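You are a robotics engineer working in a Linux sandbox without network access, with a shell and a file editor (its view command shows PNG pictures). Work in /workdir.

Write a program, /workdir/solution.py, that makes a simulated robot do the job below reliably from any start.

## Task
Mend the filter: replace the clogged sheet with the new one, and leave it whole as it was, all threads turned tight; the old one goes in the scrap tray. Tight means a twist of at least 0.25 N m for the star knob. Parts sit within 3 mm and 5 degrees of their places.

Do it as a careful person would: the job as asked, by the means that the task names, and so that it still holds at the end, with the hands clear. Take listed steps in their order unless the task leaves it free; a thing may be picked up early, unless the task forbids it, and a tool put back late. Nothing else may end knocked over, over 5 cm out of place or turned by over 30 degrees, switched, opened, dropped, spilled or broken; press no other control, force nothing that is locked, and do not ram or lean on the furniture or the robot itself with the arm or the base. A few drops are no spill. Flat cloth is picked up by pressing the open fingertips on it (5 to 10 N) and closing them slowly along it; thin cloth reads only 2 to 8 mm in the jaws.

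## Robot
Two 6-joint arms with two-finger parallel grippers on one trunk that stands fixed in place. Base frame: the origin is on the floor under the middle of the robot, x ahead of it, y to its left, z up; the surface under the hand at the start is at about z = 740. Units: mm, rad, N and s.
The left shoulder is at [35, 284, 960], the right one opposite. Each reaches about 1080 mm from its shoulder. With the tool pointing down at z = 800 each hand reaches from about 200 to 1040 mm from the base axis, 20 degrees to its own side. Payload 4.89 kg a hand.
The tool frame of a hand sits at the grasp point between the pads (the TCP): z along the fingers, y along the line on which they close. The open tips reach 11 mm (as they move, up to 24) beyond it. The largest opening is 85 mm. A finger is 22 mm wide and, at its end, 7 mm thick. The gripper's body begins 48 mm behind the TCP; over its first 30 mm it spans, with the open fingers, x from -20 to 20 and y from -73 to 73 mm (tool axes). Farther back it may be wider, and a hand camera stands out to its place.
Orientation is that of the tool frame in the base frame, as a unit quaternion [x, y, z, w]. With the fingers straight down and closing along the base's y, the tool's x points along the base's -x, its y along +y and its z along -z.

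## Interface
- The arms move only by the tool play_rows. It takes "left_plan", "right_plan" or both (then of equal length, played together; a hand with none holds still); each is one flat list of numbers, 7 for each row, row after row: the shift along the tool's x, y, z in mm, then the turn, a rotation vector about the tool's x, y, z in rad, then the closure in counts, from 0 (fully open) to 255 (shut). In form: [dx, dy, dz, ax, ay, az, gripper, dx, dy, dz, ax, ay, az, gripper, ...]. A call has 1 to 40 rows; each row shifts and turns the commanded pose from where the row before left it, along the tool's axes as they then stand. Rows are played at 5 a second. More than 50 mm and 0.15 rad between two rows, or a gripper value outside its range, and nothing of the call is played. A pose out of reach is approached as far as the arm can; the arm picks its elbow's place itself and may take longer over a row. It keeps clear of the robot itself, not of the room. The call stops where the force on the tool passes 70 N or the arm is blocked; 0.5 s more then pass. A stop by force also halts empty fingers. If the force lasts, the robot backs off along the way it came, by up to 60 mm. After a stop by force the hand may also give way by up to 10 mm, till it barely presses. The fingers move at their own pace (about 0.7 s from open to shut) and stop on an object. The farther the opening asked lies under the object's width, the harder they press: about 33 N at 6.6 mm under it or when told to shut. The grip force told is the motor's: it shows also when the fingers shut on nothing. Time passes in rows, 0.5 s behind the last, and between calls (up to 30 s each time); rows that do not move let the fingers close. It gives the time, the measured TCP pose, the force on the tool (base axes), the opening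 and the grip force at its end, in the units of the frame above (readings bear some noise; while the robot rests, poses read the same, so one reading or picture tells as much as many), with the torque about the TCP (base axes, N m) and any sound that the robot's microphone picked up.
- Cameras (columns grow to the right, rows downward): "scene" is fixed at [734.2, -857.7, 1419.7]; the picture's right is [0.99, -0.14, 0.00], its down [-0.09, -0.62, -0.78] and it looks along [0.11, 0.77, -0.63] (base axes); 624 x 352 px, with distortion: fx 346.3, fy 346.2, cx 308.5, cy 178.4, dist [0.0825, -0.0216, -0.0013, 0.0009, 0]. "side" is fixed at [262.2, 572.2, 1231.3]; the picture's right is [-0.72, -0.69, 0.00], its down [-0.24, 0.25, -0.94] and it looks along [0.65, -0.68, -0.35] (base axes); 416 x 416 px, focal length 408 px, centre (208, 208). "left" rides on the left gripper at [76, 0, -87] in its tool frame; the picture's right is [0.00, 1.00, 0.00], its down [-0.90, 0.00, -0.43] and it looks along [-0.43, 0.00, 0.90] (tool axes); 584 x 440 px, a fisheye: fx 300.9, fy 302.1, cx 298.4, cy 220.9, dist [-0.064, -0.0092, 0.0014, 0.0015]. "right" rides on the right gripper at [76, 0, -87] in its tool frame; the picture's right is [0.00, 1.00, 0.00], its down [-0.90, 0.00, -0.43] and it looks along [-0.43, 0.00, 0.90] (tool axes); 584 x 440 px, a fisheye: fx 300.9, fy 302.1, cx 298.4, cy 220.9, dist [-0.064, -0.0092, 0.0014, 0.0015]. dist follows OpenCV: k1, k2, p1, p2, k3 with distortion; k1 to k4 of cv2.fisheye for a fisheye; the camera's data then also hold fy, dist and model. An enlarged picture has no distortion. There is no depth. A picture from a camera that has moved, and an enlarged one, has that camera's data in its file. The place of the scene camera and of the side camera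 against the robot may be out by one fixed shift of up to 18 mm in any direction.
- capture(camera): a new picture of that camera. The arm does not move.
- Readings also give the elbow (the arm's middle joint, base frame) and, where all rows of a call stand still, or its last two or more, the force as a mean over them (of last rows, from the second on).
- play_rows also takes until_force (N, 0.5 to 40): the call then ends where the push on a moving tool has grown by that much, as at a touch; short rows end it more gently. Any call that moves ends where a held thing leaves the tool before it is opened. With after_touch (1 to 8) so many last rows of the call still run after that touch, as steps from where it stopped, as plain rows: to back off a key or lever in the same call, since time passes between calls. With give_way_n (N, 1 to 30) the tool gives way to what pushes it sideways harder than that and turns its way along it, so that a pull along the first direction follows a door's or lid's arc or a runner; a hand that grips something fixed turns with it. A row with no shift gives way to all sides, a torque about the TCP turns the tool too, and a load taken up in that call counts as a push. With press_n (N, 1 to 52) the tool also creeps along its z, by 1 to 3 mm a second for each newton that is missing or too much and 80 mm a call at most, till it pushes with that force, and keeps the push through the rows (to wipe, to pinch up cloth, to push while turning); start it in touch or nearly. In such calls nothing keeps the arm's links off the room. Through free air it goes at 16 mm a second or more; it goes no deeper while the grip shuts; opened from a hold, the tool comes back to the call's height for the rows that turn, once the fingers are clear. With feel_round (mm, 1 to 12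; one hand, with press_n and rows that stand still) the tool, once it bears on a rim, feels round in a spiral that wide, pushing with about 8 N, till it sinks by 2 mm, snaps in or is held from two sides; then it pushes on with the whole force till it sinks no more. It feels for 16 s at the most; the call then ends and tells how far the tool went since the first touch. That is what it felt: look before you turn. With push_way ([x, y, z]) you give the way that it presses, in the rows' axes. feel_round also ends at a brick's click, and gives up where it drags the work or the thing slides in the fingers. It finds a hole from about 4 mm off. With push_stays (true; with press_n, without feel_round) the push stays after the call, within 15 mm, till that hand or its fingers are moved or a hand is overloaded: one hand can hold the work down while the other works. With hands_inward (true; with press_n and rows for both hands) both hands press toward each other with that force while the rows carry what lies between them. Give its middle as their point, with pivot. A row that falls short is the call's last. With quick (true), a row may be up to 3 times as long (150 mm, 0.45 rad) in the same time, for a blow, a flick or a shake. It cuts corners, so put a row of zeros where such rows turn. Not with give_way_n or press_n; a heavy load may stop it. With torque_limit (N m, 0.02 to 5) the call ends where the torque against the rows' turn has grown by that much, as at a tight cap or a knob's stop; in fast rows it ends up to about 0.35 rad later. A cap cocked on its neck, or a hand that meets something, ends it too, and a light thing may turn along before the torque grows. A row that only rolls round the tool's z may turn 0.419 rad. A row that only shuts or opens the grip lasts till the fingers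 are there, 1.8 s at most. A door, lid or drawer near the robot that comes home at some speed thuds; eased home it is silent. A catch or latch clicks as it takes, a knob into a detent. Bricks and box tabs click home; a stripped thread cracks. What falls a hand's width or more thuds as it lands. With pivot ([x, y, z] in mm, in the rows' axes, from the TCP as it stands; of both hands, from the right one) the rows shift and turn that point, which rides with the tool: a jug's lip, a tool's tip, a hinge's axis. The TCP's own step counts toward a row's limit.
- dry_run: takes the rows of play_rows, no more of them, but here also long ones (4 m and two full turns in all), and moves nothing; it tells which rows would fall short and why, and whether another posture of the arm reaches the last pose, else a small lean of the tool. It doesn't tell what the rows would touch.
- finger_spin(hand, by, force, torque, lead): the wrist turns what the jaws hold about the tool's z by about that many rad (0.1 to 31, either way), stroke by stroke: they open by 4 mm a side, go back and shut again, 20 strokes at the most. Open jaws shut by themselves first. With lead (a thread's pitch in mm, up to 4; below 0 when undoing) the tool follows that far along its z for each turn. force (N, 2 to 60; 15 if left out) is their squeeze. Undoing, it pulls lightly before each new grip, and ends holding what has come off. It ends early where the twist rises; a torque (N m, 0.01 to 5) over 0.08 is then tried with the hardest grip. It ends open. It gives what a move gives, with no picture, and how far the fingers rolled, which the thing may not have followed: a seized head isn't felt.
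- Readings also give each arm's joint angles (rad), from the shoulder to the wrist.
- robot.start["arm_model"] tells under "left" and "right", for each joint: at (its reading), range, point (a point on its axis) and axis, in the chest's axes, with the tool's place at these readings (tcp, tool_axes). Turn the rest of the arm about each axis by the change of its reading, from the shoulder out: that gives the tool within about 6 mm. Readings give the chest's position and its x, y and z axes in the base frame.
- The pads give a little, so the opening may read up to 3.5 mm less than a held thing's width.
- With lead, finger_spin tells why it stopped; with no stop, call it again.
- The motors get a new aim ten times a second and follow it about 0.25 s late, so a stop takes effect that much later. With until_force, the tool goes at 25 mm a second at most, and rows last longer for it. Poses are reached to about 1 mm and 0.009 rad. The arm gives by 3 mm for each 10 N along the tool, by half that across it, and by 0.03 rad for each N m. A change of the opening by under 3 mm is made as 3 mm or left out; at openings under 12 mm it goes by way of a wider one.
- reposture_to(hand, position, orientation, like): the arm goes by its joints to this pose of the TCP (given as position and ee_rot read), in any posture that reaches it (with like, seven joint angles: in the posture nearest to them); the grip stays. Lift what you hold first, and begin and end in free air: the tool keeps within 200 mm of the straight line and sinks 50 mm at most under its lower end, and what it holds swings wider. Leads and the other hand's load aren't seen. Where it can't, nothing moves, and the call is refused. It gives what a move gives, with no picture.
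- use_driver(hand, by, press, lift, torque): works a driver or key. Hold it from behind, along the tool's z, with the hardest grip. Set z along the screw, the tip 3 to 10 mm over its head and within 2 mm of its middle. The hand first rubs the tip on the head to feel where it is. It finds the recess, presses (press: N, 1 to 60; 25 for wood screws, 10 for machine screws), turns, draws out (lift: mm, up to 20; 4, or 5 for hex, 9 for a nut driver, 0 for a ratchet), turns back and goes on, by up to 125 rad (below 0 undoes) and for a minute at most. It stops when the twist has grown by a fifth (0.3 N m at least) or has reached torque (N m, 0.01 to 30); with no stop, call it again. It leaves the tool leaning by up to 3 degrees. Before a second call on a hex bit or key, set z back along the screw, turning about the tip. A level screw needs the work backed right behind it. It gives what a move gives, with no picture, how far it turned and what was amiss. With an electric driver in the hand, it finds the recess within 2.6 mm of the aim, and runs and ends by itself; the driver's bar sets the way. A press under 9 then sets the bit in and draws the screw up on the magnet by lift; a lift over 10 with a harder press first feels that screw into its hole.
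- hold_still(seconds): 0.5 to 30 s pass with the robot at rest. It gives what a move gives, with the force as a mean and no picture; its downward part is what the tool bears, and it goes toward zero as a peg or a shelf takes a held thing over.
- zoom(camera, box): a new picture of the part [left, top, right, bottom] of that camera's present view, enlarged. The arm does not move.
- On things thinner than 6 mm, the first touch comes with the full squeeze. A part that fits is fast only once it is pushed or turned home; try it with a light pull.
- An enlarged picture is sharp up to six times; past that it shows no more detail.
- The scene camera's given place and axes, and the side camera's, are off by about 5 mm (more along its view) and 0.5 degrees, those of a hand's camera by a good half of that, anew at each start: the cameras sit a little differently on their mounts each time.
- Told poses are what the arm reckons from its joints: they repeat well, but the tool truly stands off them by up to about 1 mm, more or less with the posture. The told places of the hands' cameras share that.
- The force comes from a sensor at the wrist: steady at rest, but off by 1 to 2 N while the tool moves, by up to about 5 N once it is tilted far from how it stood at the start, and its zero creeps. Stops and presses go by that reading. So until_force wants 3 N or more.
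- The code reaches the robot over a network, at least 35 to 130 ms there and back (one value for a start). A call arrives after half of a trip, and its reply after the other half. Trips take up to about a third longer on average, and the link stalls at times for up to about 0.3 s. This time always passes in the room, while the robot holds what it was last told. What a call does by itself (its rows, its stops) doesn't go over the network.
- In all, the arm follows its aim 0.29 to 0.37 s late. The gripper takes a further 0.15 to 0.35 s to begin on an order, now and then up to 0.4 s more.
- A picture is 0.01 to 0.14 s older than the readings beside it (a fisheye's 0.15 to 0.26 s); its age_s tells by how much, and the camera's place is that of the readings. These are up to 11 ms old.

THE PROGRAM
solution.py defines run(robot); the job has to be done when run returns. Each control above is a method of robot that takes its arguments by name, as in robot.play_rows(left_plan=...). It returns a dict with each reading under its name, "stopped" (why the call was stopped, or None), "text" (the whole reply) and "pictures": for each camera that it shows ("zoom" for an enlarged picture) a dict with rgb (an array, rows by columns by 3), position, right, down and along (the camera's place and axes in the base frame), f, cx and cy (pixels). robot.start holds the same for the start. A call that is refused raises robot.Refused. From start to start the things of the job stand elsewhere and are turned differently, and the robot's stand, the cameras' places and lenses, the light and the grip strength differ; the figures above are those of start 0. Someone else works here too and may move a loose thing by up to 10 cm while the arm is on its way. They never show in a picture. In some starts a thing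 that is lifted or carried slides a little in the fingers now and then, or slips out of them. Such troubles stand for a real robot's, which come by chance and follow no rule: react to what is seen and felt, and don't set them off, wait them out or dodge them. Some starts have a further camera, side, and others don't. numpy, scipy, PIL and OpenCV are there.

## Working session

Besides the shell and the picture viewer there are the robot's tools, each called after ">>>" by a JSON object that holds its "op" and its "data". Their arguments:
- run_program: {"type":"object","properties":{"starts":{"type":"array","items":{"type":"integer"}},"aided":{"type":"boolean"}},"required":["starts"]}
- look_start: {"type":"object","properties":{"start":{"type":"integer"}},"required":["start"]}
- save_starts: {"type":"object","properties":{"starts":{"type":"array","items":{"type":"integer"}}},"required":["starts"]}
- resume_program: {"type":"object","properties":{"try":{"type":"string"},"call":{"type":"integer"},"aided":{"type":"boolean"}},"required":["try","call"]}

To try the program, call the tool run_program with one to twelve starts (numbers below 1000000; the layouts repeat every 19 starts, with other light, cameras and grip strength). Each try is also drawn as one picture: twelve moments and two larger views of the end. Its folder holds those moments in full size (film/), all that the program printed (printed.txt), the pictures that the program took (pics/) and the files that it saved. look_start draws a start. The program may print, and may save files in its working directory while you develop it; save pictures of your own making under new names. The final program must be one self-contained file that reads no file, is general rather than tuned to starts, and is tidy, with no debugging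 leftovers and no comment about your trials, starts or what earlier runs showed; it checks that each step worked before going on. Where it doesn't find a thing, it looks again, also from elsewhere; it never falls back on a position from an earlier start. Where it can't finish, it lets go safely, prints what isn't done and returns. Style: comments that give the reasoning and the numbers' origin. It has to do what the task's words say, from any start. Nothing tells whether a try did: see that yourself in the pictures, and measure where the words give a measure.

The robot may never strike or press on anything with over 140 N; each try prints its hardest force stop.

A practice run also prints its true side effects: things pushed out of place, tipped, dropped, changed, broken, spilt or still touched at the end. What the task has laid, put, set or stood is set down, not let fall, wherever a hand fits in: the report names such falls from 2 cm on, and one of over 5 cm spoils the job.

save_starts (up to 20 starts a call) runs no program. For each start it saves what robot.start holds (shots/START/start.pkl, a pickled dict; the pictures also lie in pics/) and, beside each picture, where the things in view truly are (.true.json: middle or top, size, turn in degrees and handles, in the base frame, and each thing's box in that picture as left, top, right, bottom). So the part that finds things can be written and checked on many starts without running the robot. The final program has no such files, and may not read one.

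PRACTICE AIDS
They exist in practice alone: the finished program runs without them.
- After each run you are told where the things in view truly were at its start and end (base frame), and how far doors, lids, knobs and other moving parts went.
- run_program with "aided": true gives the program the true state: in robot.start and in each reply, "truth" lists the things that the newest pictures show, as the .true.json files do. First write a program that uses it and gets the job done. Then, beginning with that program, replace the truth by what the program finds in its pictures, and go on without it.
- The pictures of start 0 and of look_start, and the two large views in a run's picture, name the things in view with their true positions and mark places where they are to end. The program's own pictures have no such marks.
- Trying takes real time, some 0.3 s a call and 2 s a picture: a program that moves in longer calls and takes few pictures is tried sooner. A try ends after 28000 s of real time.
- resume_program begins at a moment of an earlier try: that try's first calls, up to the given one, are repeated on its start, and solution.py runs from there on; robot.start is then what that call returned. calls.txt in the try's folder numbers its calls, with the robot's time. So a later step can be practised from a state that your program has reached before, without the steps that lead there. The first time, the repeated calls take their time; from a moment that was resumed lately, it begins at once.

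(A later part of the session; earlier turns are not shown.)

```bash
cd /workdir; cat dev/p1_vision.py
```

```text
# ---------------------------------------------------------------- shapes

def oblong(half_x, half_y, corner=0.0, x=0.0, y=0.0, facets=6):
    """An anticlockwise outline with round corners; a circle if they meet."""
    points = []
    for k, signs in enumerate([(1, 1), (-1, 1), (-1, -1), (1, -1)]):
        angles = (k + np.linspace(0, 1, facets + 1)) * np.pi / 2
        middle = np.array([half_x - corner, half_y - corner]) * signs + [x, y]
        points += list(middle + corner * np.c_[np.cos(angles), np.sin(angles)])
    return np.array(points)


class Face:
    """A level face of a part: an outline less its holes, from low to high."""

    def __init__(self, colour, low, high, outlines, holes=()):
        self.colour, self.low, self.high = colour, low, high
        self.outlines, self.holes = list(outlines), list(holes)
        points, normals = [], []
        for loop in self.outlines + [hole[::-1] for hole in self.holes]:
            sides = np.roll(loop, -1, axis=0) - loop
            lengths = norm(sides, axis=1)
            ends = np.cumsum(lengths)
            for along in np.arange(1.3, ends[-1], min(3.0, ends[-1] / 24)):
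                k = np.searchsorted(ends, along)
                way = sides[k] / lengths[k]
                points.append([*(loop[k] + way * (along - ends[k] + lengths[k])), high])
                normals.append([way[1], -way[0], 0.0])
        self.points, self.normals = np.array(points), np.array(normals)

    def stencil(self, yaw, pitch):
        """The face drawn from above, turned by yaw, at pitch mm a pixel."""
        half = int((np.hypot(*self.points[:, :2].T).max() + 8) / pitch)
        drawing = np.zeros((2 * half + 1,) * 2, np.uint8)
        for loops, value in ((self.outlines, 255), (self.holes, 0)):
            for loop in loops:
                corners = (loop @ turn(UP * yaw)[:2, :2].T / pitch + half)[:, ::-1]
                cv2.fillPoly(drawing, [np.int32(np.round(corners * 16))], value, shift=4)
        return cv2.GaussianBlur(drawing / np.float32(255), (0, 0), 0.8)


# All sizes were measured in the hand cameras' pictures. A part's frame lies in the
# middle of its underside, x along the tabs and y along the line of the two studs.
STUD_Y = 68.0
BODY = oblong(55, 85, 14, facets=3)
HOLES = [oblong(6, 6, 6, y=side * STUD_Y) for side in (1, -1)]
TABBED = np.vstack([[[83, -15], [83, 15], [55, 15]], BODY[:8],
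                    [[-55, 15], [-83, 15], [-83, -15], [-55, -15]], BODY[8:], [[55, -15]]])
TABS = [oblong(14, 15, x=side * 69) for side in (1, -1)]
WINDOWS = [oblong(42, 21.25, y=side * 28.25) for side in (1, -1)]
GROOVES = [oblong(1.5, 50, x=x) for x in range(-36, 37, 8)]
ROUND = np.linspace(0, 2 * np.pi, 72, endpoint=False)
STAR = (19.3 + 1.2 * np.cos(6 * ROUND))[:, None] * np.c_[np.cos(ROUND), np.sin(ROUND)]

SHAPES = {
    'base': [Face('blue', -12, 0, [BODY]), Face(None, 0, 0, GROOVES)],
    'old sheet': [Face('brown', 0, 4, [TABBED], HOLES)],
    'new sheet': [Face('white', 0, 4, [TABBED], HOLES)],
    'frame': [Face('blue', 0, 14, [BODY], HOLES + WINDOWS)],
    'screen': [Face('yellow', 0, 4, [TABBED], HOLES + [oblong(44, 50)])],
    'plate': [Face('steel', 0, 9, [BODY], HOLES)],
    'knob': [Face('black', 19, 33, [STAR])],
    'tray': [Face('red', 0, 30, [oblong(115, 115, 12)])],
    # The shut filter, in the frame of its base's top.
    'filter': [Face('steel', 22, 31, [BODY]), Face('yellow', 18, 22, TABS),
               Face('black', 50, 64, [oblong(19.3, 19.3, 19.3, y=side * STUD_Y) for side in (1, -1)])],
}


# ---------------------------------------------------------------- pictures

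def ramp(value, none, full):
    return np.clip((value - none) / (full - none), 0, 1)


def band(value, low, high, blur):
    return ramp(value, low - blur, low) * ramp(value, high + blur, high)


class View:
    """One picture of a hand's fisheye camera, taken from the pose `camera`."""

    def __init__(self, picture, camera):
        self.lens, self.camera = picture, camera
        rgb = cv2.GaussianBlur(np.float32(picture['rgb']), (0, 0), 0.6)
        # Exposure and cast vary, so colours are told against the grey of the table,
        # which is most of what is neither coloured, dark nor blinding.
        high, low = rgb.max(axis=2), rgb.min(axis=2)
        grey = np.median(rgb[(low > 0.72 * high) & (low > 70) & (high < 245)], axis=0)
        self.light = np.float32(rgb / grey)
        hue, strength, bright = cv2.split(cv2.cvtColor(self.light, cv2.COLOR_RGB2HSV))
        red, green, blue = cv2.split(cv2.GaussianBlur(self.light, (0, 0), 1.2))
        coloured, plain = ramp(strength, 0.25, 0.45), ramp(strength, 0.3, 0.18)
        # The table is a little greener than the steel.
        purple = ((red + blue) / 2 - green) / (green + 0.05)
        self.colours = {
            'yellow': coloured * band(hue, 41, 60, 5), 'brown': coloured * band(hue, 22, 36, 5),
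            'red': coloured * band((hue + 180) % 360, 170, 193, 6), 'blue': coloured * band(hue, 200, 240, 15),
            'white': plain * ramp(bright, 1.03, 1.22), 'black': ramp(strength, 0.5, 0.3) * ramp(bright, 0.68, 0.5),
            'steel': plain * ramp(purple, 0.008, 0.03) * ramp(bright, 0.35, 0.5)}
        # Bare table is grey and has no sharp edges, though it may lie in a shadow.
        self.bare = (strength < 0.2) & (bright > 0.3) & (bright < 1.45) & (np.hypot(*np.gradient(green)) < 0.032)
        # The fingers are the dark shapes that come in from the lower border,
        # and the fisheye's circle ends about 300 px from its middle.
        rows, columns = np.indices(bright.shape)
        dark = np.uint8((bright < 0.42) & (high - low < 25) & (rows > 240))
        _, blobs = cv2.connectedComponents(dark)
        fingers = np.isin(blobs, blobs[-3]) & (dark > 0)
        fingers = cv2.dilate(np.uint8(fingers), np.ones((7, 7), np.uint8))
        self.clear = np.float32((fingers == 0) & (np.hypot(columns - picture['cx'], rows - picture['cy']) < 290))

    def project(self, points, camera=None):
        camera = self.camera if camera is None else camera
        x, y, z = np.moveaxis((points - camera[:3, 3]) @ camera[:3, :3], -1, 0)
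        off = np.hypot(x, y) + 1e-9
        angle = np.minimum(np.arctan2(off, z), 1.5)
        scale = angle * np.polyval([*self.lens['dist'][::-1], 1], angle ** 2) / off
        return np.stack([x * scale * self.lens['f'] + self.lens['cx'],
                         y * scale * self.lens['fy'] + self.lens['cy']], axis=-1)

    @staticmethod
    def sample(image, pixels):
        return cv2.remap(np.float32(image), np.float32(pixels), None, cv2.INTER_LINEAR)

    def plan(self, T, steps):
        """The pixels of a square grid in the xy plane of T: sampling them gives a view from above."""
        x, y = np.meshgrid(steps, steps, indexing='ij')
        return self.project(apply(T, np.stack([x, y, 0 * x], axis=-1)))


def edge_field(image):
    """The edges of an image as two planes that hold twice their direction, so that
    an edge matches whichever of its sides is brighter. Strong edges count no more than clear ones."""
    image = np.atleast_3d(image)
    a, b = np.gradient(image, axis=(0, 1))
    weight = (a * a + b * b).sum(axis=2) + 0.001 * image.shape[2]
    return [np.float32(part.sum(axis=2) / weight) for part in (a * a - b * b, 2 * a * b)]


def search(view, shape, near, reach, yaws, pitch=2.5):
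    """Slides and turns the shape in the plane of the pose `near`, up to reach from it. Gives how well
    its colours and edges match the picture at best (1 is perfect), and the pose at which they do."""
    count = int((reach + 130) / pitch)
    steps = np.arange(-count, count + 1) * pitch
    faces, planes = [face for face in SHAPES[shape] if face.colour], []
    for face in faces:
        pixels = view.plan(near @ pose(UP * face.high), steps)
        clear = cv2.erode(view.sample(view.clear, pixels), None)
        colour = 2 * view.sample(view.colours[face.colour], pixels) - 1
        edges = edge_field(cv2.GaussianBlur(view.sample(view.light, pixels), (0, 0), 0.7))
        planes.append([plane * clear for plane in (colour, *edges)])
    allowed = np.hypot(*np.meshgrid(steps, steps)) <= reach
    found = []
    for yaw in yaws:
        score = 0
        for face, plane in zip(faces, planes):
            inside = face.stencil(yaw, pitch)
            around = cv2.dilate(inside, np.ones((7, 7), np.uint8)) - inside
            edges = edge_field(inside * 0.3)
            kernels = [(inside / inside.sum() - around / around.sum()) / 2]
            kernels += [part / np.hypot(*edges).sum() for part in edges]
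            score = score + sum(cv2.filter2D(p, -1, k) for p, k in zip(plane, kernels)) / (2 * len(faces))
        i, j = np.unravel_index(np.argmax(np.where(allowed, score, -1)), score.shape)
        found.append((score[i, j], near @ level(steps[i], steps[j], 0, yaw)))
    return best_of(found)


def match_edges(view, faces, T, span):
    """Looks for each point of the faces' outlines across its edge, within span pixels of
    where the pose T puts it. Gives rows of: the point (3), the pixel found (2), the edge's
    normal in the picture (2); and how many points were in view."""
    rows, in_view = [], 0
    eye = apply(inv(T), view.camera[:3, 3])
    steps = np.arange(-span - 3, span + 3.1, 0.5)
    for face in faces:
        points, feet = face.points, face.points - UP * (face.high - face.low)
        wall_shows = np.sum((eye - points) * face.normals, axis=1) > 0
        along = np.cross(UP, face.normals)
        pixels = view.project(apply(T, points))
        tangents = view.project(apply(T, points + along * 0.1)) - pixels
        tangents /= norm(tangents, axis=1)[:, None] + 1e-12
        normals = tangents[:, ::-1] * [-1, 1]
        # Of a wall that shows only as a thin strip, the foot is the edge that stands out.
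        foot_pixels = view.project(apply(T, feet))
        strip = np.abs(np.sum((foot_pixels - pixels) * normals, axis=1))
        thin = wall_shows & ((strip < 4) | (face.high - face.low < 5)) & (face.colour != 'steel')
        points, pixels = np.where(thin[:, None], feet, points), np.where(thin[:, None], foot_pixels, pixels)
        line = pixels[:, None] + steps[:, None] * normals[:, None]
        profile = sum(view.sample(view.light, line + k * tangents[:, None]) for k in (-1, 0, 1)) / 3
        change = norm(profile[:, 2:] - profile[:, :-2], axis=2)[:, 4:-4]
        merit = np.sqrt(change) * np.exp(-0.5 * (steps[5:-5] / span) ** 2)
        if face.colour not in (None, 'steel'):
            own = view.sample(view.colours[face.colour], line)
            merit *= 0.3 + np.where((thin | ~wall_shows)[:, None], np.maximum(own[:, :-10] - own[:, 10:], 0), own[:, :-10])
        peak = (change[:, 1:-1] >= change[:, :-2]) & (change[:, 1:-1] > change[:, 2:]) & (change[:, 1:-1] > 0.03)
        k = np.argmax(merit[:, 1:-1] * peak, axis=1)
        n = np.arange(len(k))
        before, top, after = change[n, k], change[n, k + 1], change[n, k + 2]
        offset = steps[6 + k] + 0.25 * (before - after) / np.minimum(before - 2 * top + after, -1e-9)
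        found = pixels + offset[:, None] * normals
        clear = view.sample(view.clear, line)[:, len(steps) // 2 - 4:len(steps) // 2 + 5].min(axis=1) > 0.99
        if face.colour != 'black':
            clear &= view.sample(view.colours['black'], found[:, None] - 3 * normals[:, None])[:, 0] < 0.9
        in_view += clear.sum()
        rows.append(np.c_[points, found, normals][clear & peak[n, k]])
    return np.vstack(rows), in_view


def misses(view, matches, T, camera=None):
    """How many pixels the matched edges lie from where the pose T puts them."""
    return np.sum((view.project(apply(T, matches[:, :3]), camera) - matches[:, 3:5]) * matches[:, 5:], axis=1)


def softened(miss, scale):
    """Misses reshaped so that, squared, those far beyond scale hardly count (Cauchy)."""
    return np.sign(miss) * scale * np.sqrt(np.log1p((miss / scale) ** 2))


def fit(view, shape, guess, doubt, spans=(12, 8, 5, 3, 2)):
    """Refines a pose by the shape's edges. doubt says how far the guess may be out, in mm along and
    rad about its axes. Gives the pose, the share of the outline in view that fits, and the matches."""
    step, doubt = np.zeros(6), np.asarray(doubt, float)
    for span in spans:
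        matches, in_view = match_edges(view, SHAPES[shape], nudged(guess, step * doubt), span)
        if len(matches) < 12:
            return guess, 0.0, matches
        step = least_squares(lambda s: np.r_[softened(misses(view, matches, nudged(guess, s * doubt)), span / 4), s],
                             step, method='lm', max_nfev=80).x
    T = nudged(guess, step * doubt)
    return T, np.sum(np.abs(misses(view, matches, T)) < 1.0) / max(in_view, 20), matches


def has_colour(view, shape, T):
    """The flat parts share one outline, so only the colour within tells them apart.
    Steel glints white over up to half its face."""
    face = SHAPES[shape][0]
    inside = face.stencil(0, 2.5)
    pixels = view.plan(T @ pose(UP * face.high), (np.arange(len(inside)) - len(inside) // 2) * 2.5)
    inside *= view.sample(view.clear, pixels)
    own, white = (np.sum(view.sample(view.colours[name], pixels) * inside) / (inside.sum() + 1)
                  for name in (face.colour, 'white'))
    return own > (0.12 if face.colour == 'steel' else 0.4) and (white > 0.7) == (face.colour == 'white')


def any_yaw(shape, step=0.075):
    """Of the turns that look alike, only the one nearest to the last known is tried."""
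    period = {'knob': np.pi / 3, 'tray': np.pi / 2}.get(shape, np.pi)
    return np.arange(-period / 2, period / 2, step)


def detect(view, shape, near, reach):
    """The shape's pose if the picture shows it in the plane of `near` and within reach, else None."""
    score, T = search(view, shape, near, reach, any_yaw(shape), 2.5 if reach < 200 else 3.5)
    if score < 0.25 or not has_colour(view, shape, T):
        return None
    # A knob is too small for its size in the picture to tell its height or tilt.
    T, share, _ = fit(view, shape, T, [4, 4, 0.3, 0.003, 0.003, 0.2] if shape == 'knob' else [4, 4, 4, 0.04, 0.04, 0.05])
    return T if share > 0.55 else None


def detect_fallen(view, shape, near, reach):
    """As detect, for a part that may lie up to 90 mm over the plane of `near`, and aslant."""
    guesses = [search(view, shape, moved(near, UP * height), reach, any_yaw(shape, 0.1), 3.5) for height in range(0, 91, 15)]
    guesses = [guess for guess in guesses if has_colour(view, shape, guess[1])]
    if not guesses:
        return None
    # The best level match tells the line of sight to the part; slanting planes are tried along that line.
    rough = best_of(guesses)[1]
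    sight = rough[:3, 3] - view.camera[:3, 3]
    for height, slant, bearing in product((15, 35, 55, 75), (0.3, 0.6), np.arange(8) * np.pi / 4):
        T = moved(rough, sight * (near[2, 3] + height - rough[2, 3]) / sight[2])
        T = nudged(T, [0, 0, 0, slant * np.cos(bearing), slant * np.sin(bearing), 0])
        guesses.append(search(view, shape, T, 35, np.arange(-3, 4) * 0.1, 3.5))
    guesses.sort(key=lambda guess: -guess[0])
    fits = [fit(view, shape, T, [6, 6, 12, 0.2, 0.2, 0.1]) for _, T in guesses[:8]]
    share, T = best_of([(share * has_colour(view, shape, T), T) for T, share, _ in fits])
    return T if share > 0.55 else None
```

```bash
cd /workdir; cat dev/p2_arm.py; cat dev/p9_debug.py
```

```text
# ---------------------------------------------------------------- arms

# The opening in mm that the jaws take at these closures, as read from them.
OPENINGS, CLOSURES = [0, 18.4, 30.3, 41.1, 52.4, 61.2, 65.3, 85.3], [255, 200, 165, 130, 100, 70, 60, 0]
TIP = 23.7            # how far nearly shut fingertips reach beyond the TCP
MAX_STRETCH = 814     # upper arm and forearm add up to 817 mm
MAX_ROLL = 3.02       # the wrist's range is 3.05 rad either way


class Arm:
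    def __init__(self, robot, name):
        self.robot, self.name = robot, name
        self.side = 1 if name == 'left' else -1
        self.shoulder = np.add(robot.start['chest position'], robot.start['arm_model'][name]['point'][0])
        self.closure = 0
        self.read(robot.start)
        self.told_axes = self.T[:3, :3].T @ self.camera_axes(robot.start['pictures'][name])
        self.mount = pose([76, 0, -87], self.told_axes)   # the camera in the tool's frame
        self.filter = None                                # the filter's base as this arm reckons it
        self.load = None                                  # the part in the jaws
        self.hold = None                                  # its pose in the tool's frame

    def read(self, reply):
        self.reply = reply
        self.T = pose(reply[self.name + '_position'], Rotation.from_quat(reply[self.name + '_ee_rot']).as_matrix())
        self.width = reply[self.name + '_width']
        self.force = np.array(reply.get(self.name + '_mean force', reply[self.name + '_ft_force']))
        self.twist = reply[self.name + '_ft_torque'][2]

    def posture(self, T):
        """How far the arm is stretched, and how its wrist is rolled, at the tool pose T. From the arm
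        model: the wrist lies 242 mm behind the TCP, 133.3 mm beside the arm's plane, on a 99.7 mm link."""
        way = T[:3, 2]
        wrist = T[:3, 3] - 242 * way - self.shoulder
        bearing = np.arctan2(wrist[1], wrist[0]) + self.side * np.arcsin(min(1, 133.3 / norm(wrist[:2])))
        out = np.array([np.cos(bearing), np.sin(bearing), 0])
        link = np.cross(way, np.cross(UP, out))
        link /= norm(link)
        end = wrist - 99.7 * link
        return np.hypot(end @ out, end[2]), np.arctan2(np.cross(T[:3, 0], link) @ way, -link @ T[:3, 0])

    def roll_at(self, T=None):
        return self.posture(self.T if T is None else T)[1]

    def rolled(self, T, roll):
        """T turned about the tool's z till the wrist stands at that roll."""
        return nudged(T, [0, 0, 0, 0, 0, roll - self.roll_at(T)])

    def within_reach(self, T):
        """The pose nearest to T that the arm can take."""
        while self.posture(T)[0] > MAX_STRETCH:
            inward = (self.shoulder - T[:3, 3]) * [1, 1, 0]
            T = moved(T, inward / norm(inward))
        return self.rolled(T, np.clip(self.roll_at(T), -MAX_ROLL, MAX_ROLL))

    def load_height(self):
        return (self.T @ self.hold)[2, 3]

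    def play(self, steps, **options):
        """Plays rows of six numbers with the present closure. Tells whether an asked-for stop came."""
        for first in range(0, len(steps), 40):
            plan = [float(v) for step in steps[first:first + 40] for v in (*step, self.closure)]
            try:
                self.read(self.robot.play_rows(**{self.name + '_plan': plan}, **options))
            except self.robot.Refused as refusal:
                raise Mishap(f'a move was refused: {refusal}') from None
            if self.load and self.width < self.load.grip.least:
                raise Mishap(f'the {self.load.name} has left the fingers')
            if self.reply['stopped']:
                if 'until_force' in options or 'torque_limit' in options:
                    return True
                raise Mishap(self.reply['stopped'])
        return False

    def rest(self):
        self.read(self.robot.hold_still(seconds=0.5))

    def jaws(self, opening):
        closure = float(np.interp(opening, OPENINGS, CLOSURES))
        if closure != self.closure:
            self.closure = closure
            self.play([np.zeros(6)])

    def shift(self, by, step=45.0, **options):
        """A straight move along the base's axes that leaves the orientation alone."""
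        count = max(1, int(np.ceil(norm(by) / step)))
        return self.play([[*(self.T[:3, :3].T @ by / count), 0, 0, 0]] * count, **options)

    def feel(self, by, force=5.0, step=5.0):
        """A slow vertical move that ends at a touch, and tells whether there was one."""
        return self.shift(UP * by, step, until_force=force)

    def roll(self, by, advance=0.0, rate=0.41, **options):
        count = max(1, int(np.ceil(abs(by) / rate)))
        return self.play([[0, 0, advance / count, 0, 0, by / count]] * count, **options)

    def go(self, T, wary=False):
        """A straight move; a wary one is slow and ends at a touch. A large turn is made as a pure roll, which
        keeps within the wrist's range, and at the end nearer to the robot, where a load has room to swing."""
        T = self.within_reach(T)
        roll = self.roll_at(T) - self.roll_at()
        if abs(roll) > 0.6:
            if self.load and T[0, 3] < self.T[0, 3] - 20:
                self.go(self.rolled(T, self.roll_at()))
            self.roll(roll, rate=0.3 if self.load else 0.41)
        swing, way = turn_between(self.T, T), T[:3, 3] - self.T[:3, 3]
        count = int(max(1, np.ceil(norm(way) / (5 if wary else 35 if self.load else 48)), np.ceil(norm(swing) / 0.14)))
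        steps = [[*((self.T[:3, :3] @ turn(swing * k / count)).T @ way / count), *(swing / count)] for k in range(count)]
        if self.play(steps, **({'until_force': 8} if wary else {})):
            raise Mishap('the hand met something on its way')

    def travel(self, T, height):
        """Takes the hand to T. The TCP crosses the table no lower than height, and is wary below it."""
        if norm(T[:2, 3] - self.T[:2, 3]) > 50 or abs(self.roll_at(T) - self.roll_at()) > 0.6:
            if self.T[2, 3] < height - 5:
                self.go(at_height(self.T, height))
            if T[2, 3] < height - 10:
                self.go(at_height(T, height))
        self.go(T, wary=T[2, 3] < height - 10)

    @staticmethod
    def camera_axes(picture):
        return Rotation.from_matrix(np.array([picture[k] for k in ('right', 'down', 'along')]).T).as_matrix()

    def look(self):
        # The picture is up to 0.26 s old, so the hand must have stood for that long.
        self.rest()
        picture = self.robot.capture(camera=self.name)['pictures'][self.name]
        # The camera's axes are told to more digits than the tool's quaternion.
        self.T = pose(self.T[:3, 3], self.camera_axes(picture) @ self.told_axes.T)
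        return View(picture, self.T @ self.mount)

# ================= development logging (not part of the final program)
import traceback as _tb, pickle as _pk, sys as _sys
np.set_printoptions(suppress=True, linewidth=220, precision=2)
_LOG = []; _TRUTH = {}; _NAMES = {'old sheet': 'clogged sheet', 'frame': 'filter frame', 'screen': 'hop screen', 'plate': 'pressure plate', 'knob': 'star knob', 'tray': 'scrap tray', 'filter': 'filter frame'}
_HALF = {'old sheet': 2, 'new sheet': 2, 'frame': 7, 'screen': 2, 'plate': 32.5, 'knob': 16.5, 'tray': 15, 'filter': 11}
def _log(*a): _LOG.append(' '.join(str(x) for x in a))
def _ps(T): return 'None' if T is None else '(%.1f %.1f %.1f y%.1f t%.3f)' % (*T[:3, 3], np.degrees(yaw_of(T)), tilt_of(T))
def _tr(shape): return [(t['centre'], t['yaw'] + 90, t['tilt']) for t in _TRUTH.get(_NAMES.get(shape, shape), [])]
class _Robot:
    def __init__(s, r): s.r = r; s.start = r.start; s.Refused = r.Refused; s.n = 0; s.arm = 'right'
    def __getattr__(s, name):
        def call(**k):
            r = getattr(s.r, name)(**k); s.n += 1
            seen = {}
            for t in r.get('truth', []):
                if 'centre' in t: seen.setdefault(t['name'], []).append(t)
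            for n, ts in seen.items():
                if [(t['centre'], t['yaw'], t['tilt']) for t in ts] != [(t['centre'], t['yaw'], t['tilt']) for t in _TRUTH.get(n, [])] and name != 'capture': _log('          ~', n, [(t['centre'], t['yaw'] + 90, t['tilt']) for t in ts])
            _TRUTH.update(seen)
            if name == 'capture': _log('  #%d capture %s' % (s.n, k['camera'])); return r
            plan = None
            for h in ('left', 'right'):
                if h + '_plan' in k: s.arm = h; plan = np.reshape(k[h + '_plan'], (-1, 7))
            h = s.arm; extra = [l[:150] for l in r['text'].split('\n') if l and not l.startswith(('left', 'right', 'chest', 'time_s', 'stopped'))]
            _log('  #%d %.0fs %s' % (s.n, r['time_s'], h[0]), 'still' if plan is None else '%dr %s g%d' % (len(plan), plan[:, :6].sum(0), plan[-1, 6]), *['%s=%s' % (a[:7], b) for a, b in k.items() if 'plan' not in a and a != 'seconds'],
                 '>', r[h + '_position'], 'q', r[h + '_joint angles'][6], 'F', r.get(h + '_mean force', r[h + '_ft_force']), 'M', r[h + '_ft_torque'][2], 'w', r[h + '_width'], r[h + '_gripper_force'], ('STOP ' + r['stopped'][8:110]) if r['stopped'] else '', extra or '')
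            return r
        return call
def _wrap_fn(name, show):
    f = globals()[name]
    def g(*a, **k):
        out = f(*a, **k); _log('   ', name, show(a, out)); return out
    globals()[name] = g
_wrap_fn('search', lambda a, o: '%s r%d %s %.2f' % (a[1], a[3], _ps(o[1]), o[0]))
_df = detect_fallen
def detect_fallen(*a):
    n = len(_LOG); out = _df(*a); del _LOG[n:]; _log('    detect_fallen', a[1], _ps(out), '' if out is None else apply(out, UP * _HALF.get(a[1], 0)), _tr(a[1])); return out
_wrap_fn('fit', lambda a, o: '%s %s share %.2f n%d  centre %s truth %s' % (a[1], _ps(o[0]), o[1], len(o[2]), apply(o[0], UP * _HALF.get(a[1], 0)), _tr(a[1])))
_VIEWS = []
_look = Arm.look
def look(self):
    v = _look(self); _VIEWS.append((self.robot.n, self.name, v.camera, self.T, {k: list(t) for k, t in _TRUTH.items()})); return v
Arm.look = look
def _wrap_m(name):
    f = getattr(Job, name)
    def g(self, *a, **k):
        _log('==', name, *[getattr(x, 'name', '') for x in a])
        try: out = f(self, *a, **k)
        except (Mishap, Trouble) as e: _log('!!', name, repr(e)); raise
        if name == 'calibrate': _log('   filter', _ps(a[0].filter), 'yaw mrad %.1f' % (1e3 * yaw_of(a[0].filter)), 'mount', a[0].mount[:3, 3], _tr('filter'))
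        if name == 'reserve_spot': _log('   spot', a[0].name, _ps(a[0].spot))
        if name == 'check_hold': _log('   hold', a[0].load.name, a[0].hold[:3, 3], Rotation.from_matrix(a[0].hold[:3, :3] @ turn([0, np.pi, 0])).as_euler('xyz') * 100)
        if name == 'tighten': _log('   ->', name, out)
        if name == 'measure_rise': _log('   -> rise', a[0].rise)
        if name == 'map_table': cv2.imwrite('free.png', np.uint8(self.free[::-1, ::-1]) * 255)
        return out
    setattr(Job, name, g)
for _n in [n for n in vars(Job) if not n.startswith('_') and n not in ('level', 'choose', 'use', 'insist', 'retire', 'overviews', 'nearest_arm', 'settled', 'arm_for', 'tray_places', 'is_seated', 'hover', 'approach', 'see') and callable(getattr(Job, n))]: _wrap_m(_n)
import os as _os
_INJECT = None
def _inject(job, arm, where, goal=None):
    part = arm.load; key = (part.name, where)
    _COUNT[key] = _COUNT.get(key, 0) + 1
    if not _INJECT or _DROPS.get(part.name, 0) >= 1 or not _INJECT(part, where, _COUNT[key], _RNG): return
    _DROPS[part.name] = _DROPS.get(part.name, 0) + 1
    if where == 'lift': arm.feel(_RNG.uniform(0.3, 1) * max(5, job.level(CARRY) - arm.load_height()), 18)
    else:
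        way = (at_height(goal, arm.load_height()) @ inv(arm.hold) - arm.T)[:3, 3]
        if norm(way) < 30: _DROPS[part.name] -= 1; return
        arm.shift(way * _RNG.uniform(0.1, 0.95))
    _log('** injected drop', part.name, where, _ps(arm.T @ arm.hold))
    c = arm.closure; arm.load = None; arm.jaws(arm.width + 5); arm.rest(); arm.load = part; arm.closure = c; arm.play([np.zeros(6)])
_COUNT = {}; _DROPS = {}
_lift, _carry = Job.lift, Job.carry
Job.lift = lambda s, arm: (_inject(s, arm, 'lift'), _lift(s, arm))[1]
Job.carry = lambda s, arm, goal: (_inject(s, arm, 'carry', goal), _carry(s, arm, goal))[1]
_run = run
def run(robot):
    global _RNG; _RNG = np.random.default_rng(int(abs(robot.start['left_position'][0] * 1000 + robot.start['right_position'][1] * 77)))
    try: _run(_Robot(robot))
    except Exception: _log(_tb.format_exc()); print(_tb.format_exc()[-600:])
    finally: _pk.dump(_VIEWS, open('views.pkl', 'wb')); open('log.txt', 'w').write('\n'.join(_LOG) + '\n')
```

```bash
cd /workdir; sed -n 1,330p dev/p3_job.py
```

```text
# ---------------------------------------------------------------- parts

class Grip:
    """How a part is taken: tool poses in its frame, the opening to come with, the one to close to,
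    and the least and the most that the jaws read with the part between them."""

    def __init__(self, poses, opening, closing, least, most):
        self.poses, self.opening, self.closing, self.least, self.most = poses, opening, closing, least, most


def tab_grip(camera_over_sheet):
    # The 30 mm tab is pinched by its sides, with the tips 3 mm under it. Closing by 3 mm only
    # gives about half the full squeeze, which spares the sheet.
    poses = [hand_down(side * 72, 0, TIP - 3, np.pi * ((side < 0) == camera_over_sheet)) for side in (1, -1)]
    return Grip(poses, 43, 27, 28.3, 34)


GRIPS = {
    # The plate by its 32 mm boss, the frame by its 14 mm rib, the knob across its lobes.
    'plate': Grip([hand_down(0, 0, 37, yaw) for yaw in (0, np.pi)], 52, 0, 28, 35),
    'frame': Grip([hand_down(0, 0, 27, yaw) for yaw in (0, np.pi)], 32, 0, 10, 18),
    'knob': Grip([hand_down(0, 0, 36, k * np.pi / 3) for k in range(6)], 58, 0, 35, 44),
    # A sheet that goes onto the studs is held with the camera over its holes;
    # the old one is held the other way round, which leaves the view of the tray free.
    'screen': tab_grip(True), 'new sheet': tab_grip(True), 'old sheet': tab_grip(False),
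}
# Heights over the top of the filter's base.
SEATS = {'old sheet': 0, 'new sheet': 0, 'frame': 4, 'screen': 18, 'plate': 22, 'knob': 31}
TABLE, TRAY_FLOOR, REST, PLATE_TOP, STUD_TOP, NIPPLE_TOP = -46, -42, -30, 31, 44, 87
CARRY = STUD_TOP + 13     # for a load's underside: low, but clear of the studs and all that is parked
CROSS = 135               # for an empty hand's TCP: the tips clear the plate's nipple
KNOB_TOP, THREAD = 33, 9  # a knob's height, and how far it rises till it is off
PITCH = 1.5               # of the studs' thread
STROKE = 5 * np.pi / 3    # five of a knob's six lobes: the most that fits into the wrist's range


class Part:
    def __init__(self, name, T=None, side=0):
        self.name, self.shape, self.pose = name, 'knob' if side else name, T
        self.grip = GRIPS.get(self.shape)
        self.is_sheet = name in ('old sheet', 'new sheet', 'screen')
        self.seat = pose([0, side * STUD_Y, SEATS.get(self.shape, 0)])    # in the filter's frame
        self.spot = None        # where it is put down when it is off the filter
        self.lost = False       # it has slipped, and may lie anywhere
        self.misses = 0         # failed grips since the last good one
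        self.side = side        # of a knob: 1 on the left stud, -1 on the right one
        self.rise = 0.0         # of a knob: how far it stands over its seat; None while off the stud

    def lowest(self, T):
        return apply(T, SHAPES[self.shape][0].points * [1, 1, 0])[:, 2].min()


# ---------------------------------------------------------------- the job

class Job:
    def __init__(self, robot):
        self.arms = [Arm(robot, 'right'), Arm(robot, 'left')]
        self.filter = None      # the pose of its base's top
        self.surveys = []
        self.old, self.new, self.frame, self.screen, self.plate, self.tray = (
            Part(name) for name in ('old sheet', 'new sheet', 'frame', 'screen', 'plate', 'tray'))
        self.knobs = [Part('right knob', side=-1), Part('left knob', side=1)]

    # ---- getting to know the place

    def level(self, height):
        """The z of a height over the filter's base. Till that is found, the table is taken to be at 740."""
        return height + (740 - TABLE if self.filter is None else self.filter[2, 3])

    def retire(self, arm):
        """Takes a hand out of the way: up, back and to its own side."""
        idle = hand_down(500, arm.side * 430, 1080)
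        if apart(arm.T, idle) > 30:
            arm.travel(idle, self.level(CROSS))

    def use(self, arm):
        for other in self.arms:
            if other is not arm:
                self.retire(other)
        return arm

    def nearest_arm(self, T):
        return min(self.arms, key=lambda arm: norm(arm.shoulder - T[:3, 3]))

    def look_from(self, arm, T):
        self.use(arm)
        arm.travel(T, self.level(CROSS))
        arm.jaws(85)
        return arm.look()

    def survey(self, arm, x=700, y=200):
        """A picture of the arm's half of the table, from its near edge on."""
        return self.look_from(arm, hand_down(x, arm.side * y, 1060, lean=0.15))

    def overviews(self):
        """Pictures of the table from ever other places, for as long as a thing is not found."""
        for (x, y), arm in product(((700, 200), (720, 0), (720, 400), (620, 150)), self.arms):
            yield self.survey(arm, x, y)

    def find_anywhere(self, shape, height):
        for view in chain(self.surveys, self.overviews()):
            T = detect(view, shape, level(800, view.camera[1, 3] / 2, self.level(height)), 480)
            if T is not None:
                return at_height(levelled(T), self.level(height))
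        raise Trouble(f'the {shape} was not found')

    def calibrate(self, arm):
        """The camera sits a few mm off its told place, but the holes have only 1 mm of play. So the shut
        filter is seen with the wrist leant and rolled three ways, and solved for with the camera's mount."""
        views, guess = [self.survey(arm)], self.filter
        ahead = hand_down(*guess[:2, 3], self.level(CROSS))
        views_from = [moved(hand_down(*ahead[:3, 3], lean=0.4), [-20, 0, 0])]
        views_from += [nudged(arm.rolled(ahead, roll), [-25, 0, 0, 0, 0, 0]) for roll in (2.1, 0, -2.1)]
        for T in views_from:
            arm.go(T)
            views.append(arm.look())
        found = [(view, detect(view, 'filter', guess, 30)) for view in views]
        seen = [(view, fit(view, 'filter', T, [2, 2, 2, 0.01, 0.01, 0.02], (3, 2))[2]) for view, T in found if T is not None]
        if len(seen) < 4:
            raise Mishap('the filter was not seen well enough')

        def solve(z, z_doubt):
            def errors(x):
                edges = [softened(misses(view, matches, level(*x[:4]), nudged(view.camera, x[4:])), 0.7)
                         for view, matches in seen]
                return np.concatenate(edges + [x[4:] / [3, 3, 3, 0.004, 0.004, 0.004], [(x[2] - z) / z_doubt]])
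            first = [*guess[:2, 3], z, yaw_of(guess), 0, 0, 0, 0, 0, 0]
            return least_squares(errors, first, method='lm', x_scale='jac').x

        # Pictures tell the height least well, so it is felt: on the plate, in front of the boss.
        rough = level(*solve(guess[2, 3], 5)[:4])
        arm.go(rough @ hand_down(-40, 0, CROSS))
        arm.jaws(0)
        arm.go(rough @ hand_down(-40, 0, PLATE_TOP + TIP + 14))
        if not arm.feel(-25, 4, 2.5):
            raise Mishap('the plate was not felt where it was seen')
        arm.rest()
        best = solve(arm.T[2, 3] - TIP - PLATE_TOP, 0.01)
        arm.shift(UP * 60)
        arm.mount, arm.filter = nudged(arm.mount, best[4:]), level(*best[:4])
        self.filter = arm.filter
        views[0].camera = nudged(views[0].camera, best[4:])
        self.surveys.append(views[0])

    def map_table(self):
        """A grid of the bare table, 4 mm a cell, in the filter's frame."""
        self.steps = np.arange(-700.0, 701, 4)
        self.free = np.zeros((len(self.steps),) * 2, bool)
        for view in self.surveys:
            self.free |= view.sample(view.bare * view.clear, view.plan(self.filter @ pose(UP * TABLE), self.steps)) > 0.5
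        # Small flecks are stains. Steel looks like the table, so the filter is struck out by its size.
        _, blobs, stats, _ = cv2.connectedComponentsWithStats(np.uint8(~self.free))
        self.free |= stats[blobs, cv2.CC_STAT_AREA] < 12
        self.free &= ~np.outer(np.abs(self.steps) < 72, np.abs(self.steps) < 140)

    def reserve_spot(self, part):
        """Picks the free patch of table nearest to the filter's front that a hand can bring the part to."""
        # Half sizes with some air; a knob gets room for the jaws all round, and stays on its own side.
        half = np.array({'plate': (63, 94), 'frame': (63, 94), 'knob': (44, 44)}.get(part.shape, (80, 92)))
        cells = np.argwhere(cv2.erode(np.uint8(self.free), np.ones(half // 4 * 2 + 1, np.uint8), borderValue=0))
        spots = self.steps[cells]
        for x, y in spots[np.argsort(norm(spots - [-175, 170 * part.side], axis=1))]:
            if x < 40 and (not part.side or (y * part.side > 0 and np.hypot(x, y) > 200)):
                part.spot = self.filter @ pose([x, y, TABLE])
                if self.choose(part, self.filter @ part.seat, [part.spot], stretch=800):
                    self.free &= ~np.outer(np.abs(self.steps - x) < half[0] + 8, np.abs(self.steps - y) < half[1] + 8)
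                    return
        raise Trouble(f'there is no room to put the {part.name} down')

    def prepare(self):
        for arm in self.arms:
            self.retire(arm)
        self.filter = self.find_anywhere('filter', 0)
        for arm in self.arms:
            self.insist(self.calibrate, arm)
        for part in (self.old, self.frame, self.screen, self.plate, *self.knobs):
            part.pose = self.filter @ part.seat
        self.tray.pose = self.find_anywhere('tray', TABLE)
        self.new.pose = self.new.spot = self.find_anywhere('new sheet', REST)
        self.map_table()
        for part in (self.screen, self.plate, self.frame, *self.knobs):
            self.reserve_spot(part)

    # ---- finding

    def settled(self, part, T):
        """A pose seen, made exact where the part lies flat on something of known height."""
        if tilt_of(T) > 0.05 or part.side:
            return T
        supports = [self.level(height) for height in (TABLE, TRAY_FLOOR, REST, part.seat[2, 3])]
        seen = T[2, 3] - 1      # heights are seen about that much too high
        z = min(supports, key=lambda z: abs(z - seen))
        return at_height(levelled(T), z if abs(z - seen) < 2.5 else seen)

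    def see(self, arm, part, reaches=(20, 140)):
        """Updates a part's pose from a new picture, and tells whether it showed."""
        view = arm.look()
        for reach in reaches:
            T = detect(view, part.shape, part.pose, reach)
            if T is not None:
                part.pose = self.settled(part, T)
                return True
        return False

    def find(self, part):
        """Looks for a part that is not where it was thought to be: first from above there, then from elsewhere."""
        last = at_height(levelled(part.pose), self.level(TABLE))
        x, y = last[:2, 3]
        close = (self.look_from(self.nearest_arm(last), hand_down(x + ahead, y + aside, 990))
                 for ahead, aside in ((20, 0), (-60, 50), (-60, -50)))
        for view, reach in chain(zip(close, (130, 200, 200)), ((view, 480) for view in self.overviews())):
            T = detect_fallen(view, part.shape, last, reach)
            if T is not None:
                part.pose, part.lost = self.settled(part, T), False
                return
        raise Trouble(f'the {part.name} was not found')

    def hover(self, arm, part, T, height=70):
        """Brings the hand over the tool pose T, with the camera nearly over the part's middle."""
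        eye = part.pose[:3, 3] + 40 * T[:3, 0] - (T @ arm.mount)[:3, 3]
        self.use(arm).travel(moved(T, [eye[0], eye[1], height]), self.level(CROSS))

    # ---- taking

    def choose(self, part, start, goals, arms=None, stretch=MAX_STRETCH):
        """The arm, grip and goal with which the part is brought from start most easily, or None.
        stretch limits the reach at the goal. After two failed grips the next best is tried."""
        options = []
        for arm, grip, goal in product(arms or self.arms, part.grip.poses, goals):
            (a, roll_a), (b, roll_b) = (arm.posture(at_height(T, self.level(CARRY)) @ grip) for T in (start, goal))
            if a <= MAX_STRETCH and b <= stretch:
                cost = max(a, b) / 50 + abs(roll_a - roll_b) + (abs(roll_a) + abs(roll_b)) / 4
                cost += 20 * (abs(roll_b) > MAX_ROLL) + 20 * (arm.side == -part.side)
                options.append((cost, len(options), arm, grip, goal))
        return sorted(options)[part.misses // 2 % len(options)][2:] if options else None

    def approach(self, part, goals):
        """Looks at a part from close by, till it is seen where it was expected. Gives the arm, grip and goal."""
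        for _ in range(6):
            choice = self.choose(part, part.pose, goals)
            if not choice:
                raise Trouble(f'the {part.name} is out of reach')
            arm, grip, _ = choice
            expected = part.pose
            self.hover(arm, part, part.pose @ grip)
            if not self.see(arm, part):
                self.find(part)
            elif apart(part.pose, expected) < 15:
                return self.choose(part, part.pose, goals, [arm]) or choice
        raise Trouble(f'the {part.name} could not be made out')

    def grasp(self, arm, part, T):
        """Comes down on the tool pose T along the fingers, and closes the jaws on the part."""
        part.misses += 1
        arm.jaws(part.grip.opening)
        way = T[:3, 2]
        arm.travel(moved(T, -55 * way), self.level(CROSS))
        arm.go(moved(T, -55 * way))   # a short move lands closer than a long one
        # For a sheet that lies flat on the table, the tips find the table and stay just clear of it.
        flat = part.is_sheet and T[2, 3] - TIP < self.level(TRAY_FLOOR)
        if arm.shift(way * ((T - arm.T)[:3, 3] @ way + 4 * flat), 5, until_force=4):
            arm.rest()
            if (T - arm.T)[:3, 3] @ way > 4:
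                raise Mishap(f'the fingers met something over the {part.name}')
            arm.shift(-1.8 * way)
        arm.rest()
        idle = arm.force
        arm.jaws(part.grip.closing)
        arm.rest()
        if not part.grip.least < arm.width < part.grip.most:
            arm.jaws(part.grip.opening)
            raise Mishap(f'the jaws missed the {part.name}')
        arm.load, arm.hold, part.misses = part, inv(T) @ part.pose, 0
        # The arm gives 0.15 mm for each newton: yielding that far takes the side load off the studs.
        side_load = (arm.force - idle) * [1, 1, 0]
        if norm(side_load) > 2:
            arm.shift(side_load * 0.15)

    def check_hold(self, arm):
        """Measures how the load lies in the jaws. The pads keep it from moving along the tool's y,
        but it can slide along them and pivot between them. A knob is hidden by the fingers."""
        part = arm.load
        if part.side:
            return
        view, fits = arm.look(), []
        slips = [(0, 0, 0), (0, 6, 0), (0, 0, 0.12), (0, 0, -0.12), (6, 0, 0), (-6, 0, 0), (0, 0, 0.25), (0, 0, -0.25)]
        guesses = [arm.T @ pose([x, 0, z], turn([0, pivot, 0])) @ arm.hold for x, z, pivot in slips]
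        for guess in chain(guesses, (search(view, part.shape, T, 40, [0])[1] for T in guesses)):
            T, share, _ = fit(view, part.shape, guess, [5, 3, 5, 0.02, 0.1, 0.05])
            fits.append((share, T))
            if share > 0.75:
                break
        share, T = best_of(fits)
        if share > 0.6:
            arm.hold = inv(arm.T) @ T
        elif part is not self.old:      # which lies mostly behind the fingers
            raise Mishap(f'the {part.name} is not seen in the fingers')

    def lift(self, arm):
        """Raises the load straight up till all of it is at carrying height."""
        part = arm.load
        astray = part.side and (inv(self.filter) @ arm.T)[1, 3] * part.side < 0
        for _ in range(3):
            rise = self.level(NIPPLE_TOP + 13 if astray else CARRY) - part.lowest(arm.T @ arm.hold)
            if rise < 4:
                return
            if arm.feel(rise, 18):
                self.lower_and_open(arm)
                raise Mishap(f'the {part.name} is caught')
            self.check_hold(arm)

    def take(self, part, goals):
        arm, grip, goal = self.approach(part, goals)
        self.grasp(arm, part, part.pose @ grip)
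        self.lift(arm)
        return arm, goal

    # ---- putting down

    def carry(self, arm, goal):
        """Brings the load over its goal, level and at carrying height."""
        now = arm.T @ arm.hold
        z = max(self.level(CARRY), arm.load.lowest(now))
        if now[0, 3] > self.filter[0, 3] + 80 and apart(now, goal) > 200:
            # The leaflet stands behind the filter: what lies far back is first brought forward.
            arm.go(moved(arm.T, [self.filter[0, 3] + 40 - now[0, 3], 0, 0]))
        arm.go(at_height(goal, z) @ inv(arm.hold))
        if z > self.level(CARRY) + 5:
```

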